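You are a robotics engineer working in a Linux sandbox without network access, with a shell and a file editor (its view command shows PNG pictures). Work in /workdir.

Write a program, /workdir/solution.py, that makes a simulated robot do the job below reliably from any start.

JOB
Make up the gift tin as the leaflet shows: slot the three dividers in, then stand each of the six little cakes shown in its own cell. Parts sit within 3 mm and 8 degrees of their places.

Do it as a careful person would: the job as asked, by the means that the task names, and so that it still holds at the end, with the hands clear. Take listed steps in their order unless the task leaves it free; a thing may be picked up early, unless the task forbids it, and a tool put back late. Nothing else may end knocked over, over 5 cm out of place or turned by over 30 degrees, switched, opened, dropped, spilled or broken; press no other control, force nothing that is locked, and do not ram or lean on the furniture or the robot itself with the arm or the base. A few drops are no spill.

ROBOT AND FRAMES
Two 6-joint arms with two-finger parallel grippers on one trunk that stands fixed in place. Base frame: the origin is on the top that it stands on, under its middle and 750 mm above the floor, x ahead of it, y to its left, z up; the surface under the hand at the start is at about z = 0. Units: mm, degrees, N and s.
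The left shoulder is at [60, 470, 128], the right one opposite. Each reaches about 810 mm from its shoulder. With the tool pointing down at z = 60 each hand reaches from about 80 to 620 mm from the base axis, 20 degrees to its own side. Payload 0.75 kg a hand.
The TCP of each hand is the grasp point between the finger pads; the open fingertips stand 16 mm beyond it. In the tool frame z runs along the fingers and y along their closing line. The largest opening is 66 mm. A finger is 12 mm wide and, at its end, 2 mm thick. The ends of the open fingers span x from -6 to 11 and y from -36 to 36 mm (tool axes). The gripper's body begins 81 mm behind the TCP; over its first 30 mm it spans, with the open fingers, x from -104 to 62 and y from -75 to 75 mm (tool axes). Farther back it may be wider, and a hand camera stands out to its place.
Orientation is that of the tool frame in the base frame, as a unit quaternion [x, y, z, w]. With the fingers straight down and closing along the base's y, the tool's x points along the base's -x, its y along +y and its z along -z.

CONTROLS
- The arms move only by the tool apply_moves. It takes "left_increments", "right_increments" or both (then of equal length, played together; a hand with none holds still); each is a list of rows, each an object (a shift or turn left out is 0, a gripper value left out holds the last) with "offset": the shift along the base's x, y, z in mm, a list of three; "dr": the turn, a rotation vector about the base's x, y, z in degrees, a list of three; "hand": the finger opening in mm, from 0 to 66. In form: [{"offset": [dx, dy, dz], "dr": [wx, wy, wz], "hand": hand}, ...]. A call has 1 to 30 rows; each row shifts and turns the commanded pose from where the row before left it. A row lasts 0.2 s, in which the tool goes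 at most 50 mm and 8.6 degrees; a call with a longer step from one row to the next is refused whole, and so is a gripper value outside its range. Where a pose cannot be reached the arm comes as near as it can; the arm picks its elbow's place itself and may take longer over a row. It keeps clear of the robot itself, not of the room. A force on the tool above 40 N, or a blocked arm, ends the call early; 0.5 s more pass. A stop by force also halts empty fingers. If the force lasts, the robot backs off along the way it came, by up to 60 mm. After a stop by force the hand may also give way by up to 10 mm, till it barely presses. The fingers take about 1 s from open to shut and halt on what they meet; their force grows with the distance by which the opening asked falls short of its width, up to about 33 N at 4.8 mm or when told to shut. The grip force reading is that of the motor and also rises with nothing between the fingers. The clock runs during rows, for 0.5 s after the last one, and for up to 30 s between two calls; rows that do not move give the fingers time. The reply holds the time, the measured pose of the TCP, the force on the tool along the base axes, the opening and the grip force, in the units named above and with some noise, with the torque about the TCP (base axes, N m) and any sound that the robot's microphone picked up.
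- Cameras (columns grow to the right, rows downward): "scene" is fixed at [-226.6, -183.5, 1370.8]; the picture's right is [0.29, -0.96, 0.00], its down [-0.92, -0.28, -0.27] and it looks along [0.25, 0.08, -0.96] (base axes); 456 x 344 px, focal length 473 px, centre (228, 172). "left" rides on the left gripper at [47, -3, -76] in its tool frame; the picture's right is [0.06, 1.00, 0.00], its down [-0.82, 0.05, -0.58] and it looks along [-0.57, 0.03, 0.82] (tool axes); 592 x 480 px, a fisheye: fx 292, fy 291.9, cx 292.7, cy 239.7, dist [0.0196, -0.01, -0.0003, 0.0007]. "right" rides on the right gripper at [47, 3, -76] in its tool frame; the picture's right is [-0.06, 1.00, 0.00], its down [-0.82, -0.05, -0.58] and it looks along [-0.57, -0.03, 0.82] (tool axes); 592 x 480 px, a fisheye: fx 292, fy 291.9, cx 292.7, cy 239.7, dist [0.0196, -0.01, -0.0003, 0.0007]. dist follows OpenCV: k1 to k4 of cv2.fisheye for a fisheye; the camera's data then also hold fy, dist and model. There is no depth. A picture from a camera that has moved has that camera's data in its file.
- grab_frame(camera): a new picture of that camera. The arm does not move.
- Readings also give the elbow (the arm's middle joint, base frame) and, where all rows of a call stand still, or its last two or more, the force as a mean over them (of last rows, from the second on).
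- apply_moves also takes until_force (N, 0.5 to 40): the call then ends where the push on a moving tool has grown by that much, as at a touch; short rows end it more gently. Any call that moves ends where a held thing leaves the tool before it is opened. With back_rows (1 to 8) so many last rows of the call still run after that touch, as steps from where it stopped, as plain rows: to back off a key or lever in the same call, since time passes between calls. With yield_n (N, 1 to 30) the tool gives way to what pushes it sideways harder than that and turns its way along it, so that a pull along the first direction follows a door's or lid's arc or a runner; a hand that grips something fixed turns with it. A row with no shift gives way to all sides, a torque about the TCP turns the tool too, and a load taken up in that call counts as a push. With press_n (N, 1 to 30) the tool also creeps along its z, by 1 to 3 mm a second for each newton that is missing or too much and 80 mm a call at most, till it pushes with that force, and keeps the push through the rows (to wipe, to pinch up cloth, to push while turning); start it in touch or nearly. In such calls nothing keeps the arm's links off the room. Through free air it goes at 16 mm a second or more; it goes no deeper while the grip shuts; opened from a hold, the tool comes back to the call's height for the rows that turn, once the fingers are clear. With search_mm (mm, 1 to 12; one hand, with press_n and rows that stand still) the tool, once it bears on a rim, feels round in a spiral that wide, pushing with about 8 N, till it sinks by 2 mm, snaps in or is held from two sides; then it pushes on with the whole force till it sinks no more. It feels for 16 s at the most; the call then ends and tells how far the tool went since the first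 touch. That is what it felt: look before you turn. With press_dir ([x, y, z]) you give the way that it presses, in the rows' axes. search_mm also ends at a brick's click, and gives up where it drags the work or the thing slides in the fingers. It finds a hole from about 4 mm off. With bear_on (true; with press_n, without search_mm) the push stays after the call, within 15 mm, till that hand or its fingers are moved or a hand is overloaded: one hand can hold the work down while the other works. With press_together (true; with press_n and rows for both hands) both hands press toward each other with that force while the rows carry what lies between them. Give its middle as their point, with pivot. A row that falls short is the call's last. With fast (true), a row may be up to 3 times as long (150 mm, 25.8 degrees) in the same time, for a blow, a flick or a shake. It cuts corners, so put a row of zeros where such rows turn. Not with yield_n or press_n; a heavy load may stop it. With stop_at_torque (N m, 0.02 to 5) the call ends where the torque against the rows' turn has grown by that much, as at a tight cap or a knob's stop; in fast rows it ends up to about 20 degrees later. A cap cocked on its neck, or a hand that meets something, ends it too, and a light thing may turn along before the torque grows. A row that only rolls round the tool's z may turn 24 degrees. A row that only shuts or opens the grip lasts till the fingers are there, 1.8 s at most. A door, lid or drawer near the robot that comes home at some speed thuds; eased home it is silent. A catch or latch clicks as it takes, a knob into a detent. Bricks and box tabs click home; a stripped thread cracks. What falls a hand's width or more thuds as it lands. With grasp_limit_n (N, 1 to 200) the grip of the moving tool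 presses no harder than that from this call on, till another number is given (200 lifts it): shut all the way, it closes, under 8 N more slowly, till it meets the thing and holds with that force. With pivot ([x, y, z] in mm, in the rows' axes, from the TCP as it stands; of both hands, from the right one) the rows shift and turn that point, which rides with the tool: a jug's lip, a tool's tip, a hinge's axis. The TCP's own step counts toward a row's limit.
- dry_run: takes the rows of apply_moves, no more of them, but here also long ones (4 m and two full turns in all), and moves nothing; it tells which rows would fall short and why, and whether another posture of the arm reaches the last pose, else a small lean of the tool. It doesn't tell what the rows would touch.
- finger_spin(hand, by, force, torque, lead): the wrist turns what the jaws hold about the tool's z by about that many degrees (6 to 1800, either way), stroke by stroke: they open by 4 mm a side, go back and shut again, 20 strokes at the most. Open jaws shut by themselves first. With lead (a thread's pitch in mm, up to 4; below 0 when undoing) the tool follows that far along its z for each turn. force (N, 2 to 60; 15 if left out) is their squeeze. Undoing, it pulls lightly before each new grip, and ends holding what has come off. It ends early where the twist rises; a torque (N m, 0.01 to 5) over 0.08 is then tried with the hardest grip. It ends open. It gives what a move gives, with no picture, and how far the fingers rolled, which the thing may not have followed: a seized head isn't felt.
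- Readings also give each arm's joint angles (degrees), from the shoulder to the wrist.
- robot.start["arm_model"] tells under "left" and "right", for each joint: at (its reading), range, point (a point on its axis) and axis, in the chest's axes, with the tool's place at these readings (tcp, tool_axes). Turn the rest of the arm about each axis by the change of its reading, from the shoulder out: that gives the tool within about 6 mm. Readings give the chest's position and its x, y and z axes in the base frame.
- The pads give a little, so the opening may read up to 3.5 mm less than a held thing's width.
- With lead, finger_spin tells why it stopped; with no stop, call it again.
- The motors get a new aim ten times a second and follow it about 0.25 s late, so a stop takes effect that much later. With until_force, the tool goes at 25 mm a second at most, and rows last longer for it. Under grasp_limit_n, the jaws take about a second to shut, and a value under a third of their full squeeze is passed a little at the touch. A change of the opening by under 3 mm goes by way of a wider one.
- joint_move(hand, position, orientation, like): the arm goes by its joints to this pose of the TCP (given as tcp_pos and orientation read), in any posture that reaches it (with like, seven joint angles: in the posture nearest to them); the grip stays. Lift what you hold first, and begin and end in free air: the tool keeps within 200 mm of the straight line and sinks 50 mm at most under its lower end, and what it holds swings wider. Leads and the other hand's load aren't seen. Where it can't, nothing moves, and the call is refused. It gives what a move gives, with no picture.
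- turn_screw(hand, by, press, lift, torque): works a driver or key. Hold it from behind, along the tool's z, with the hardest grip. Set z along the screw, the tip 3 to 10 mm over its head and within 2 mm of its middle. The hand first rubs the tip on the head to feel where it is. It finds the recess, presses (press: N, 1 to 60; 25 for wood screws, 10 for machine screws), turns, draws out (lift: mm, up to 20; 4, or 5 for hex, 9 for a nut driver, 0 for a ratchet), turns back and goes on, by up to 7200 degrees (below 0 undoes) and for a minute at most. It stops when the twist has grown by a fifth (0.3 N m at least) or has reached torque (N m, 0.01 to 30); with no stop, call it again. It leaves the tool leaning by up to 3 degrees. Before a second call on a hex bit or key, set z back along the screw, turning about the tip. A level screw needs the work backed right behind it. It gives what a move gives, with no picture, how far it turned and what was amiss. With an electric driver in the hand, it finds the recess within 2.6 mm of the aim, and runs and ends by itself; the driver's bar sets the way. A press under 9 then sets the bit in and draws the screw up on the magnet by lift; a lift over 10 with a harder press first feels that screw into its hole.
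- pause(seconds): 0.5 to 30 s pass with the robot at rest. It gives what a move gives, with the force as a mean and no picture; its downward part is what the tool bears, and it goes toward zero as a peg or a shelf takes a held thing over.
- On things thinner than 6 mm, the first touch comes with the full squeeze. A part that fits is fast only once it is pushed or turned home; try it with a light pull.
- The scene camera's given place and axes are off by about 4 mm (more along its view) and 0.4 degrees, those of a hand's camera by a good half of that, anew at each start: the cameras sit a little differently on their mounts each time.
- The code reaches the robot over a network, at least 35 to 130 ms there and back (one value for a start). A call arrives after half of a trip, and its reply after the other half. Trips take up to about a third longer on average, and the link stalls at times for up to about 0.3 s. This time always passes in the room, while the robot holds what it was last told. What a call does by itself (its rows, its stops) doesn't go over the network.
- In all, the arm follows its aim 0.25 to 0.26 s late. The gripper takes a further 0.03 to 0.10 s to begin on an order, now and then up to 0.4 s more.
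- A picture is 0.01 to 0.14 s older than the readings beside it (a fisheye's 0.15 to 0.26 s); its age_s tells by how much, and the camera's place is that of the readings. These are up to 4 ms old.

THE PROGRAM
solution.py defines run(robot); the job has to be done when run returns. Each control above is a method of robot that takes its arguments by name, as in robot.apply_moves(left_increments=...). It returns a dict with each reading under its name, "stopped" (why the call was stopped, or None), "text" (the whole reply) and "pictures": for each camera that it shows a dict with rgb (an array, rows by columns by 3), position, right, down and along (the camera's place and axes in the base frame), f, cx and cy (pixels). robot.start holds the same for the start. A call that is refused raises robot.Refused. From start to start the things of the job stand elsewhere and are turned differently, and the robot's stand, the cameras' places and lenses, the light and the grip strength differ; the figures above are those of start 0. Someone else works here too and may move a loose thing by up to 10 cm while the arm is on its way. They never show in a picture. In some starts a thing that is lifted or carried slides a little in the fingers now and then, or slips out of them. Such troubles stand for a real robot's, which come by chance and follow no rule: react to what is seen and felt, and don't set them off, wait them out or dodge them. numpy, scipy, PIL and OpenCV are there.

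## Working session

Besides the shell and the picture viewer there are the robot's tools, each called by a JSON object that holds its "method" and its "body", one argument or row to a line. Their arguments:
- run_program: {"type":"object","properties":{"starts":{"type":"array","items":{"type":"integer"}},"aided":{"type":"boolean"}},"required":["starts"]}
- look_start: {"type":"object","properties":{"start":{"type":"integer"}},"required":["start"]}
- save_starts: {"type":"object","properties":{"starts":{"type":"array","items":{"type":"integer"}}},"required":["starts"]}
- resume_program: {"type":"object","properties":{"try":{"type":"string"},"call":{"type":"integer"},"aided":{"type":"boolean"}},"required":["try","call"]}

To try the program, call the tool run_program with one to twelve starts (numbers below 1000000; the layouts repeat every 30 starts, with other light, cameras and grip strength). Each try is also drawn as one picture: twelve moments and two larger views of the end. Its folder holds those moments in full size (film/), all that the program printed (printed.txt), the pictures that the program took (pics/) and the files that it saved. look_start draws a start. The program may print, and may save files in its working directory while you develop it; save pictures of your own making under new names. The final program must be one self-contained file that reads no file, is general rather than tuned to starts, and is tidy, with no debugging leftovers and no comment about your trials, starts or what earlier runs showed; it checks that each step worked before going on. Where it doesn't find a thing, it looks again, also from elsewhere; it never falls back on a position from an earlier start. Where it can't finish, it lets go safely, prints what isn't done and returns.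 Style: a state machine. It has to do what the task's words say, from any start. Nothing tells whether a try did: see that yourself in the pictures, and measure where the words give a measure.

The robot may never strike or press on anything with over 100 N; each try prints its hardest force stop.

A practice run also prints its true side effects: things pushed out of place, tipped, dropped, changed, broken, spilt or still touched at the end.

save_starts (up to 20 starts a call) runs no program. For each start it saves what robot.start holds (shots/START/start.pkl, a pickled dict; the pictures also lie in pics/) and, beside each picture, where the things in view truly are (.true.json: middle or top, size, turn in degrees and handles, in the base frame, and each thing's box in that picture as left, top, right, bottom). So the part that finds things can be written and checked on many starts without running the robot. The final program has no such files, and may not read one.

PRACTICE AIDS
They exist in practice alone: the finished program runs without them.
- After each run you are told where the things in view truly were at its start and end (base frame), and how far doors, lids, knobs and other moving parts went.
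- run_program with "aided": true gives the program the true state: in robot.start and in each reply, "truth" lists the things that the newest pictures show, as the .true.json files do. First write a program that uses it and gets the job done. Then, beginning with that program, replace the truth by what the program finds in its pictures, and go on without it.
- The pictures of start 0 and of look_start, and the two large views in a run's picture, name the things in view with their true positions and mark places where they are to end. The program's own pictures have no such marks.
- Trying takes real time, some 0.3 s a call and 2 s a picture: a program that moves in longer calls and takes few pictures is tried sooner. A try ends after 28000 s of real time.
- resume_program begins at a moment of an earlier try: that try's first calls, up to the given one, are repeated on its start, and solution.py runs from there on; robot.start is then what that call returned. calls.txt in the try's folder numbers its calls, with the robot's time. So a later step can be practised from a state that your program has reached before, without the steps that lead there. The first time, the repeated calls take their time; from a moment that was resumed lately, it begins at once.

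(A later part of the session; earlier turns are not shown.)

```bash
cd /workdir && wc -l src/*.py && cat src/70_job.py
```

```text
   169 src/10_geometry.py
   303 src/20_vision.py
   323 src/30_arm.py
    87 src/40_things.py
   305 src/45_parts.py
   189 src/50_scene.py
   209 src/60_moves.py
   387 src/70_job.py
    19 src/dev_fault.py
    73 src/dev_head.py
     2 src/dev_main.py
    34 src/exp1.py
    12 src/exp2.py
    29 src/exp3.py
    31 src/exp4.py
  2172 total
# ---------------------------------------------------------------- the job

class State(Enum):
    PREPARE = auto()
    SURVEY = auto()
    READ_LEAFLET = auto()
    NEXT_PART = auto()
    FIND = auto()
    CHECK_FIT = auto()
    CHOOSE_GRIP = auto()
    PICK = auto()
    DRAG = auto()
    CARRY = auto()
    SLOT_IN = auto()
    SET_DOWN = auto()
    RELEASE = auto()
    FINAL_CHECK = auto()
    RECOVER = auto()
    FIND_TIN = auto()
    GIVE_UP = auto()
    FINISH = auto()
    DONE = auto()


def from_slant(angle):
    """Rates the direction to a camera by how far it is from so many degrees off the vertical."""
    return lambda back: abs(angle_between(back, Z) - angle) / 10


def from_direction(direction):
    return lambda back: angle_between(back, np.array(direction, float)) / 15


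class Job:
    """The state machine. Each state is the method of its name and returns the next state."""

    PATIENCE = 14  # tries and troubles with one part

    def __init__(self, robot):
        self.robot = robot
        self.scene = Scene(robot)
        self.planner = Planner(self.scene)
        self.order = list(self.scene.dividers)
        self.part = self.plan = None
        self.efforts = Counter()
        self.checked = False

    def run(self):
        state = State.PREPARE
        while state is not State.DONE:
            trace('STATE', state.name, self.part and self.part.name)
            try:
                state = getattr(self, state.name.lower())()
            except (Trouble, self.robot.Refused) as trouble:
                print(f"{state.name.lower()}: {trouble}")
                trace('TROUBLE', trouble)
                state = self.after(state, trouble)
        undone = [part.name for part in self.order if not part.placed] + ["the cakes"] * (len(self.order) == 3)
        print("Not done: " + ", ".join(undone) if undone else "The gift tin is made up.")

    def after(self, state, trouble):
        self.efforts[self.part] += 1
        if state in (State.PICK, State.CARRY):
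            self.planner.failed_grips.append(self.plan.source @ self.plan.grip)
        if state in (State.GIVE_UP, State.FINISH):
            return State.FINISH if state is State.GIVE_UP else State.DONE
        if self.efforts[self.part] > self.PATIENCE:
            return State.GIVE_UP
        if self.part is None:
            return State.PREPARE
        return State.FIND_TIN if isinstance(trouble, TinMoved) else State.RECOVER

    # ---- getting to know the table

    def prepare(self):
        for arm in self.scene.arms:
            arm.line(arm.home, 40)
            if not arm.find_mount(arm.photograph()):
                raise Trouble(f"the {arm.side} camera does not see its fingers")
            arm.mask_gripper(arm.last_view)
        return State.SURVEY

    def survey(self):
        scene = self.scene
        overview = scene.overview()
        if not (scene.find_board(overview) and scene.find_tin(overview)):
            raise Trouble("the board and the tin are not in sight")
        trace('BOARD', scene.board)
        views = []
        for arm in scene.arms:
            side = np.sign(arm.home.p[1])
            self.planner.travel(arm, pointing_down(scene.board.to_world((0, side * 200, 200)), -side * 70, 15))
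            views += scene.look(arm)
            arm.gain = views[-1].gain
            self.planner.travel(arm, pointing_down(scene.board.to_world((0, side * 120, 190)), -side * 80))
            views += scene.look(arm)
            if self.planner.aim(arm, ring(STAND_RADIUS + 10, 20, 12), 280, from_direction((1, side, 1.5))):
                views += scene.look(arm)
            self.planner.park(arm)
        scene.find_stand(views)
        scene.locate_loose(views)
        return State.READ_LEAFLET

    def read_leaflet(self):
        scene, views = self.scene, []
        for y in (40, -100, 180):
            foot = scene.board.to_world(np.linspace((170, y - 260, 0), (170, y + 260, 0), 15))
            views += self.look_at(foot, 260, from_direction((-1, 0, 1)))
            scene.find_leaflet(views)
            if scene.leaflet:
                panel = (scene.leaflet @ PANEL).to_world([cell.p * (1, 1, 0) for cell in CELLS])
                views += self.look_at(panel, 200, from_direction((-1, 0, 0.7)))
                cakes = scene.read_panel(views[-1])
                if cakes:
                    for cake, cell in zip(cakes, CELLS):
                        cake.place = cell
                    self.order += cakes
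                    return State.NEXT_PART
        raise Trouble("the leaflet can't be read")

    def look_at(self, points, distance, dislike, but=None):
        """A picture by the nearer hand if it can get there, else by the other one, as a list."""
        for arm in self.scene.arms_by_nearness(points.mean(0)):
            self.planner.park(self.scene.other(arm))
            if self.planner.aim(arm, points, distance, dislike, but):
                return self.scene.look(arm)
        return []

    # ---- one part after the other

    def next_part(self):
        for self.part in self.order:
            if not self.part.placed and self.efforts[self.part] <= self.PATIENCE:
                return State.FIND
        return State.FINISH if self.checked else State.FINAL_CHECK

    def find(self):
        """Look closely at the part; if it isn't there, search the table outward from where it was."""
        scene, part = self.scene, self.part
        last_seen = (part.pose or scene.board).p
        spots = scene.board.to_world(lattice((-300, -150, 20), range(-340, 341, 170), [20]).reshape(-1, 3))
        spots = sorted([last_seen, *spots[spots[:, 0] > -60]], key=lambda spot: math.dist(spot, last_seen))
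        while not (part.pose and self.inspect(part)):
            if not spots:
                self.efforts[part] += self.PATIENCE // 2
                raise Trouble(f"the {part.name} is nowhere to be seen")
            scene.locate_loose(self.look_at(spots.pop(0) + ring(110, 0, 12), 270, from_slant(10), part))
        return State.CHECK_FIT

    def inspect(self, part):
        """Measure a part in two close pictures from different sides, a cake in its cell in one from above."""
        scene, views = self.scene, []

        def slant():
            return 45 if isinstance(part, Divider) else 0 if scene.misfit(part) < 6 else 25

        def dislike(back):
            alike = sum(ramp(angle_between(back, view.camera.p - part.pose.p), 45, 0) for view in views)
            return 6 * alike + from_slant(slant())(back) + 3 * abs(back @ part.pose.R[:, 0]) * isinstance(part, Divider)

        for _ in range(4):
            aimed_at = part.pose.p
            views += self.look_at(part.pose.to_world(part.body.skin(40)), 180, dislike, part)
            scene.locate(part, views)
            if not part.pose:
                break
            if math.dist(part.pose.p, aimed_at) > 20:
                views.clear()
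            if len(views) >= (2 if slant() else 1):
                scene.locate_loose(views, but=part)
                return True
        return False

    def check_fit(self):
        trace('MISFIT', self.part.name, self.scene.misfit(self.part), (self.scene.tin @ self.part.place).inverse() @ self.part.pose)
        handling = self.part.handling
        self.part.placed = self.scene.misfit(self.part) < (handling.fair_fit if self.checked else handling.good_fit)
        if self.part.placed:
            return State.NEXT_PART
        self.efforts[self.part] += 1
        return State.CHOOSE_GRIP if self.efforts[self.part] <= self.PATIENCE else State.GIVE_UP

    def choose_grip(self):
        scene, part = self.scene, self.part
        if isinstance(part, Divider):
            scene.clips.setdefault(part, Solid(part.pose.shifted(-Z * part.pose.p[2]), (part.length / 2, 7, 18)))
            self.plan = self.planner.into(part, part.place)
            if not self.plan and part is scene.dividers[1]:
                self.plan = self.planner.into(part, scene.dividers[2].place)  # the other arm takes it on from there
        else:
            self.plan = (part.pose.tilt < 5 and self.planner.into(part, part.place)
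                         or self.planner.aside(part) or self.planner.off_the_walls(part))
        if not self.plan:
            raise Trouble(f"there is no way to take the {part.name}")
        trace('PLAN', self.plan.arm.side, part.pose @ self.plan.grip, self.plan.opening, self.goal @ self.plan.grip, self.goal)
        return State.PICK

    @property
    def goal(self):
        return self.scene.tin @ self.plan.goal if self.plan.in_tin else self.plan.goal

    def pick(self):
        scene, part, (arm, grip, opening, source, *_) = self.scene, self.part, self.plan
        self.checked = False
        self.planner.park(scene.other(arm))
        arm.set_fingers(opening)
        self.planner.travel(arm, hovering(part.pose @ grip, HOVER + 15))
        for _ in range(3):
            arm.settle(hovering(part.pose @ grip), 1.5)
            if not scene.track(part, scene.look(arm)) or math.dist(part.pose.p, source.p) > 8:
                raise Trouble(f"the {part.name} is no longer where it was")
            if math.dist(hovering(part.pose @ grip).p, arm.pose.p) < 3:
                break
        arm.settle(part.pose @ grip, 1.2, 6)
        arm.set_fingers(0, part.handling.force)
        trace('GRIP', arm.opening, arm.readings[arm.side + '_grip_force'], (part.pose @ grip).step_from(arm.pose))
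        if arm.opening > part.width + 5:
            raise Trouble(f"the fingers met something beside the {part.name}")
        offset = arm.pose.to_local(part.pose.p)
        arm.held, arm.grip = part, Pose((offset[0], grip.inverse().p[1], offset[2]), grip.R.T).inverse()
        return State.DRAG if self.plan.dragged else State.CARRY

    def drag(self):
        arm = self.plan.arm
        arm.line(self.goal.shifted(Z * 2) @ arm.grip, 2, touching=True)
        return State.RELEASE

    def holds(self, arm):
        return arm.opening > self.part.handling.felt or self.scene.measure_hold(arm)

    def check_hold(self, *arms):
        if not (self.scene.measure_hold(*arms) or self.holds(arms[0])):
            raise Trouble(f"the {self.part.name} is not in the fingers")

    def carry(self):
        arm, part = self.plan.arm, self.part
        arm.line(arm.pose.shifted(Z * max(50 - arm.load.to_world(part.points)[:, 2].min(), 0)), 8)
        if not self.holds(arm):
            raise Trouble(f"the {part.name} did not come along")
        self.planner.travel(arm, Pose((*self.goal.p[:2], 68), self.goal.R) @ arm.grip)
        return State.SLOT_IN if isinstance(part, Divider) else State.SET_DOWN

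    def watch(self, pose):
        """Have the free hand watch the held divider at this pose from the side. Returns the arms that see it."""
        arm, part = self.plan.arm, self.part
        other = self.scene.other(arm)
        part.pose = arm.load
        watching = self.planner.aim(other, pose.to_world(part.body.skin(40)), 220,
                                    lambda back: from_slant(50)(back) + 5 * (1 - abs(back @ pose.R[:, 1])), part)
        return (arm, other) if watching else (arm,)

    def align(self, arms, offset, tolerance):
        """Bring the held part to its goal, moved by offset, by sight."""
        arm = arms[0]
        for attempt in range(5):
            arm.settle(self.goal @ offset @ arm.grip)
            self.check_hold(*arms)
            trace('ALIGN', self.part.misfit(self.goal @ offset), Pose().step_from(self.part.pose.inverse() @ self.goal @ offset))
            if self.part.misfit(self.goal @ offset) < tolerance + 0.2 * attempt:
                return
        raise Trouble(f"the {self.part.name} could not be lined up")

    def slot_in(self):
        """Dip one end into the tin, ease it against the wall there, then lower the other end and push home."""
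        arm, part = self.plan.arm, self.part

        def stage(along, height, dip):
            return Pose((along, 0, height), turn(Y * math.degrees(dip / part.length)))

        def go(*where):
            arm.line(self.goal @ stage(*where) @ arm.grip, 2, touching=where[1] < 20)
            trace(' stage', *where, Pose().step_from(arm.load.inverse() @ self.goal @ stage(*where)))
            return self.goal.to_local(arm.load.p)[0]

        arms = self.watch(self.goal @ stage(0, 33, 0))
        self.check_hold(*arms)
        self.align(arms, stage(-1.5, 33, 7), 1.3)
        along = go(-1.5, 24, 7)
        for _ in range(4):
            if along < 0.2:
                along = go(0.7, 24, 7)
        go(max(along + 0.3, 0.7), 15, 0)
        self.scene.tin_doubt += spread(1, 1, 0.5)
        self.check_hold(*arms)
        dipped = self.goal @ stage(0, min(part.pose.p[2] - self.goal.p[2], 15), 0)
        trace('DIPPED', part.misfit(dipped), Pose().step_from(part.pose.inverse() @ self.goal))
        if part.misfit(dipped) > 5:
            raise Trouble(f"the {part.name} caught on the tin")
        go(0, -2, 0)
        return State.RELEASE

    def set_down(self):
        """Lower the part till it stands; lift it a little and try again while it comes down beside its goal."""
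        arm = self.plan.arm
        self.check_hold(arm)
        arm.settle(self.goal.shifted(Z * 32) @ arm.grip, 1.5)
        if self.plan.in_tin:
            self.align([arm], Pose(Z * 6), 2)
        for tolerance in (0.9, 1.1, 1.3, 1.5, 1.5):
            arm.settle(self.goal.shifted(Z * 4) @ arm.grip, 1.2)
            for depth in (1, 2, 3):
                if arm.load.p[2] > self.goal.p[2] + 0.4:
                    arm.line(self.goal.shifted(-Z * depth) @ arm.grip, 2, touching=True)
            judged = self.plan.in_tin and self.scene.measure_hold(arm, standing_at=self.goal.p[2])
            trace('SEATED', arm.load.step_from(self.goal), self.part.misfit(self.goal))
            if not judged or self.part.misfit(self.goal) < tolerance:
                break
        return State.RELEASE

    def release(self):
        arm, part = self.plan.arm, self.part
        arm.set_fingers(part.width + part.handling.release + 12 * (not self.plan.in_tin))
        arm.held = None
        part.pose, part.was_placed = self.goal, self.plan.in_tin
        self.withdraw(arm)
        return State.FIND

    def withdraw(self, arm):
        """Back an empty hand out along its fingers, and open it once it is clear."""
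        if arm.pose.to_world(TIP)[2] < 55:
            back = hovering(arm.pose)
            arm.line(back.shifted(Z * max(55 - back.to_world(TIP)[2], 0)), 6)
            self.scene.tin_doubt += spread(1, 1, 0.5)
        arm.set_fingers(OPEN)

    def final_check(self):
        """Look at the whole tin from above; what seems to have moved is looked at closely once more."""
        scene = self.scene
        views = self.look_at(scene.tin.to_world([cell.p for cell in CELLS]), 260, from_slant(0))
        for part in self.order:
            scene.locate(part, views)
            part.placed = bool(views and part.pose) and scene.misfit(part) < part.handling.fair_fit
            trace('FINAL', part.name, part.pose and scene.misfit(part))
        self.checked = True
        return State.NEXT_PART

    # ---- when something has gone wrong, and the end

    def recover(self):
        for arm in self.scene.arms:
            arm.send([STILL] * 3)  # fingers that have lost their load take a moment to shut
            if arm.held and not self.plan.dragged and self.holds(arm):
                return State.CARRY
            self.empty(arm)
        return State.FIND

    def empty(self, arm):
        if arm.held:
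            arm.held.pose = Pose((*arm.load.p[:2], 25), arm.load.R)
            for cake in self.scene.cakes:  # it may have hit those that stand in the tin
                cake.placed = cake.placed and math.dist(cake.pose.p, arm.held.pose.p) > CELL
        arm.held = None
        if arm.opening < OPEN - 3:
            arm.set_fingers(max(arm.opening + 4, self.part.width + self.part.handling.release))
            self.withdraw(arm)

    def find_tin(self):
        scene = self.scene
        for arm in scene.arms:
            arm.line(arm.pose.shifted(Z * max(90 - arm.pose.p[2], 0)))
            self.planner.park(arm)
        scene.tin_doubt = spread(10, 10, 5)
        scene.find_tin(scene.overview())
        self.look_at(scene.tin.to_world(TIN_EDGES[0].points[::8]), 260, from_slant(25))
        return State.RECOVER

    def give_up(self):
        """Put a part that is still held back where it was taken. Without one cake, the others can still go in."""
        if self.plan and self.plan.arm.held:
            self.plan = self.plan._replace(goal=self.plan.source, in_tin=False)
            self.carry()
            self.set_down()
            self.release()
        for arm in self.scene.arms:
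            self.empty(arm)
        return State.NEXT_PART if isinstance(self.part, Cake) else State.FINISH

    def finish(self):
        for arm in self.scene.arms:
            self.empty(arm)
            if self.scene.tin:
                self.planner.park(arm)
        return State.DONE


def run(robot):
    Job(robot).run()
```

```bash
cd /workdir && cat src/60_moves.py
```

```text
# ---------------------------------------------------------------- planning moves

# grip is the tool's pose in the part's frame. The part is carried or dragged from source to goal,
# which is in the tin's frame if in_tin.
Plan = namedtuple("Plan", "arm grip opening source goal in_tin dragged")

HOVER = 32.0  # how far back along the fingers the hand stops before and after a grip


def hovering(tool, distance=HOVER):
    return tool @ Pose(-Z * distance)


def shortest_way(costs):
    """The legs from stop 0 to stop 1; a leg that costs nothing is closed."""
    before = dijkstra(costs, indices=0, return_predecessors=True)[1]
    way = [1]
    while before[way[0]] >= 0:
        way.insert(0, before[way[0]])
    return list(zip(way, way[1:]))


class Planner:
    """Chooses routes, viewpoints and grips that keep the arms clear of the scene."""

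    def __init__(self, scene):
        self.scene = scene
        self.failed_grips = []  # tool poses

    @staticmethod
    def room(arm, q, opening, solids):
        """The least gap around the hand, less an allowance for its less well known parts.

        The robot itself also keeps its fingers off the stand, going by its readings and as if they were wide open.
        """
        tool, tips = arm.pose_at(q), finger_skin(opening)
        if arm.held:
            tips = np.vstack([tips, arm.grip.to_local(arm.held.points)])
        return min(clearance(solids, tool.to_world(tips)), clearance(solids, tool.to_world(HAND_SKIN)) - 4,
                   clearance(solids, arm.forearm(q).to_world(FOREARM_SKIN)) - 15,
                   clearance(STAND, arm.linkage.tool(q).to_world(finger_skin(OPEN))) - 10)

    def obstacles(self, arm):
        return self.scene.solids(arm.held) + self.scene.other(arm).solids()

    def route(self, arm, goal):
        """Postures that lead to a tool pose, with more room the farther they are from its ends; None if there are none."""
        solids, here = self.obstacles(arm), arm.pose
        start, end = arm.joints, arm.solve(goal)
        ends = [(pose.p, self.room(arm, q, arm.opening, solids)) for pose, q in ((here, start), (goal, end))]

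        def raised(pose, height, inward):
            shift = Z * max(height - pose.p[2], 0) + unit(arm.linkage.shoulder - pose.p) * (inward, inward, 0)
            return np.clip(arm.solve(pose.shifted(shift)), *arm.linkage.limits.T)

        def free(q, wanted):
            needed = min(wanted, *(room + 0.2 * math.dist(place, arm.pose_at(q).p) for place, room in ends))
            return self.room(arm, q, arm.opening, solids) > needed - 2

        @functools.cache
        def leg(a, b, wanted):
            path = list(np.linspace(stops[a], stops[b], int(rows[a, b]) + 2)[1:])
            return path if all(free(q, wanted) for q in path) else None

        halfway = here.nudged(goal.step_from(here) / 2)
        stops = [start, end, arm.solve(arm.home)] + [np.r_[q[0], -6, 95, 0, 80, q[5]] for q in (start, end)]
        stops += itertools.starmap(raised, itertools.product((here, halfway, goal), (0, 90, 170), (0, 70, 140, -70)))
        places = [arm.linkage.tool(q).p for q in stops]
        rows = np.maximum(cdist(places, places) / 28, cdist(stops, stops, "chebyshev") / 7)
        for wanted in (20, 10):
            usable = [free(q, wanted) for q in stops]
            costs = (rows + 2) * np.outer(usable, usable)
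            while legs := shortest_way(costs):
                blocked = next((pair for pair in legs if not leg(*pair, wanted)), None)
                if not blocked:
                    return sum((leg(*pair, wanted) for pair in legs), [])
                costs[blocked] = 0
        return None

    def travel(self, arm, goal):
        path = self.route(arm, goal)
        if path is None:
            raise Trouble(f"no free way for the {arm.side} arm")
        arm.follow(path)

    def park(self, arm):
        if np.linalg.norm(arm.home.step_from(arm.pose)) > 30:
            self.travel(arm, arm.home)

    def aim(self, arm, points, distance, dislike, but=None):
        """Bring a hand's camera to where it sees the points; dislike rates the direction from them to it."""
        middle = points.mean(0)
        solids = self.obstacles(arm)
        screens = self.scene.screens(but) + self.scene.other(arm).solids()
        here, options = arm.joints, []
        for yaw, lean, off_axis, farther in itertools.product(range(0, 360, 15), (25, 10, -5, -20, -35, -50), (8, 22), (1, 1.3)):
            axes = pointing_down(middle, yaw, lean).R
            back = -axes @ turn(Y * -off_axis)[:, 2]
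            tool = Pose(middle + back * distance * farther - axes @ arm.mount.p, axes)
            q = arm.linkage.joints(tool)
            if arm.linkage.margin(q) > 4:
                framed = arm.last_view.shows(arm.last_view.pixels((tool @ arm.mount).to_local(points)))
                options.append((dislike(back) + 10 * (1 - framed.mean()) + 2 * farther + np.abs(q - here).max() / 200, tool))

        @functools.cache
        def hindrance(tool):
            if self.room(arm, arm.solve(tool), arm.opening, solids) < 25:
                return math.inf
            return 10 * hidden(screens, (tool @ arm.mount).p, points).mean()

        for _ in range(6):
            cost, tool = cheapest(options, hindrance)
            path = tool and self.route(arm, tool)
            trace(' aim', arm.side, middle, float(cost), tool, bool(path))
            if path:
                arm.follow(path)
                return True
            options = [option for option in options if tool and math.dist(option[1].p, tool.p) > 50]
        return False

    def strains(self, part):
        """A function that tells how cramped a hand is when it takes or leaves the part in a tool pose."""
        solids, known = self.scene.solids(part), {}

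        def strain(arm, tool, gape):
            key = arm.side, gape, *np.round(tool.p / 2), *np.round(30 * tool.R.ravel())
            if key not in known:
                postures = [arm.solve(pose) for pose in (tool, hovering(tool), tool.shifted(Z * 40))]
                margin = min(map(arm.linkage.margin, postures))
                room = min(self.room(arm, q, part.width + gape, solids) for q in postures) if margin > 0 else 0
                posture = 2 * ramp(margin, 15, 0) + 3 * arm.linkage.stretch(postures[0]) + np.abs(postures[0][[3, 5]]).sum() / 200
                failures = sum(np.linalg.norm(tool.step_from(failed)) < 18 for failed in self.failed_grips)
                known[key] = 8 / room + posture + 3 * failures if room > 0.5 else math.inf
            return known[key]

        return strain

    def choose(self, part, goals, in_tin, dragged=False):
        """The easiest Plan that takes the part to one of goals(grip), which are (cost, pose) pairs."""
        strain, frame = self.strains(part), self.scene.tin if in_tin else Pose()
        gapes = [(0.7 * k, gape) for k, gape in enumerate(part.handling.gapes)]
        least, plan = math.inf, None
        grips = part.pinches() if dragged else part.grips()
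        for (cost, grip), arm in itertools.product(sorted(grips, key=first), self.scene.arms):
            taking, gape = cheapest(gapes, lambda gape: strain(arm, part.pose @ grip, gape), least - cost)
            cost += taking
            if cost < least:
                putting, goal = cheapest(goals(grip), lambda goal: strain(arm, frame @ goal @ grip, part.handling.release),
                                         least - cost)
                if cost + putting < least:
                    least, plan = cost + putting, Plan(arm, grip, part.width + gape, part.pose, goal, in_tin, dragged)
        trace(' choose', part.name, float(least))
        return plan

    def into(self, part, place):
        return self.choose(part, lambda grip: [(0, place.spun(angle)) for angle in part.spins], in_tin=True)

    def off_the_walls(self, cake):
        """A plan that drags a cake to the middle of the cell that it has fallen into."""
        here = self.scene.tin.inverse() @ cake.pose
        way = min(((cell.p - here.p) * (1, 1, 0) for cell in CELLS), key=np.linalg.norm)
        if np.abs(way).max() > CELL / 2:
            return None
        return self.choose(cake, lambda grip: [(0, here.shifted(way))], in_tin=True, dragged=True)

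    def free_spots(self, cake):
        """A few roomy spots on the board or the table, well off the board's edge, each with its cost."""
        scene, spots = self.scene, []
        things = scene.screens(cake) + list(scene.clips.values())
        for x, y in itertools.product(range(-260, 101, 20), range(-300, 301, 20)):
            inside = min(BOARD_HALF[0] - abs(x), BOARD_HALF[1] - abs(y))
            spot = scene.board.to_world((x, y, BOARD_TOP * (inside > 0)))
            room = clearance(things, spot[None] + Z * CAKE_MIDDLE, 80)
            way, onward = math.dist(spot, cake.pose.p), math.dist(spot, scene.tin.p)
            beside_tin = TIN_BASE.carried_by(scene.tin).distance(spot) > 0
            if abs(inside) >= 30 and room > 38 and beside_tin and spot[0] > 30 and (way > 60 or cake.pose.tilt > 5):
                spots.append((100 / room + 0.5 * (inside < 0) + (way + 2 * onward) / 500, spot))
        chosen = []
        for cost, spot in sorted(spots, key=first):
            if all(math.dist(spot, other) > 70 for _, other in chosen):
                chosen.append((cost, spot))
        return chosen[:5]

    def aside(self, cake):
        """A plan that stands a cake on a free spot, or else lays it where a hand can come at it from its top."""
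        strain = self.strains(cake)

        def righting(spot, yaw):
            tools = [pointing_down(spot + Z * CAKE_MIDDLE, yaw + about, lean) for about, lean in ((180, -55), (0, 35))]
            return min(strain(arm, tool @ Pose(-cake.HELD_AT), 18) for arm in self.scene.arms for tool in tools)

        def held_level(grip):
            for lean in cake.LEANS:
                pose = Pose(R=pointing_down((0, 0, 0), 0, lean).R @ grip.R.T)
                yield pose.shifted(-Z * pose.to_world(cake.points)[:, 2].min())

        def standing(grip):
            return [(cost + pose.tilt / 6, place @ pose)
                    for pose in held_level(grip) if pose.tilt < 22 for cost, place in places]

        def lying(grip):
            return [(cost, place.spun(-heading(pose.R[:, 2])) @ pose)
                    for pose in held_level(grip) if abs(pose.tilt - cake.pose.tilt) < 8 for cost, place in beds]

        places = [(cost, Pose(spot).spun(yaw)) for cost, spot in self.free_spots(cake) for yaw in range(0, 360, 30)]
        beds = [(cost + 2 * righting(place.p, heading(place.R[:, 0])), place) for cost, place in places]
        return self.choose(cake, standing, in_tin=False) or self.choose(cake, lying, in_tin=False)
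```

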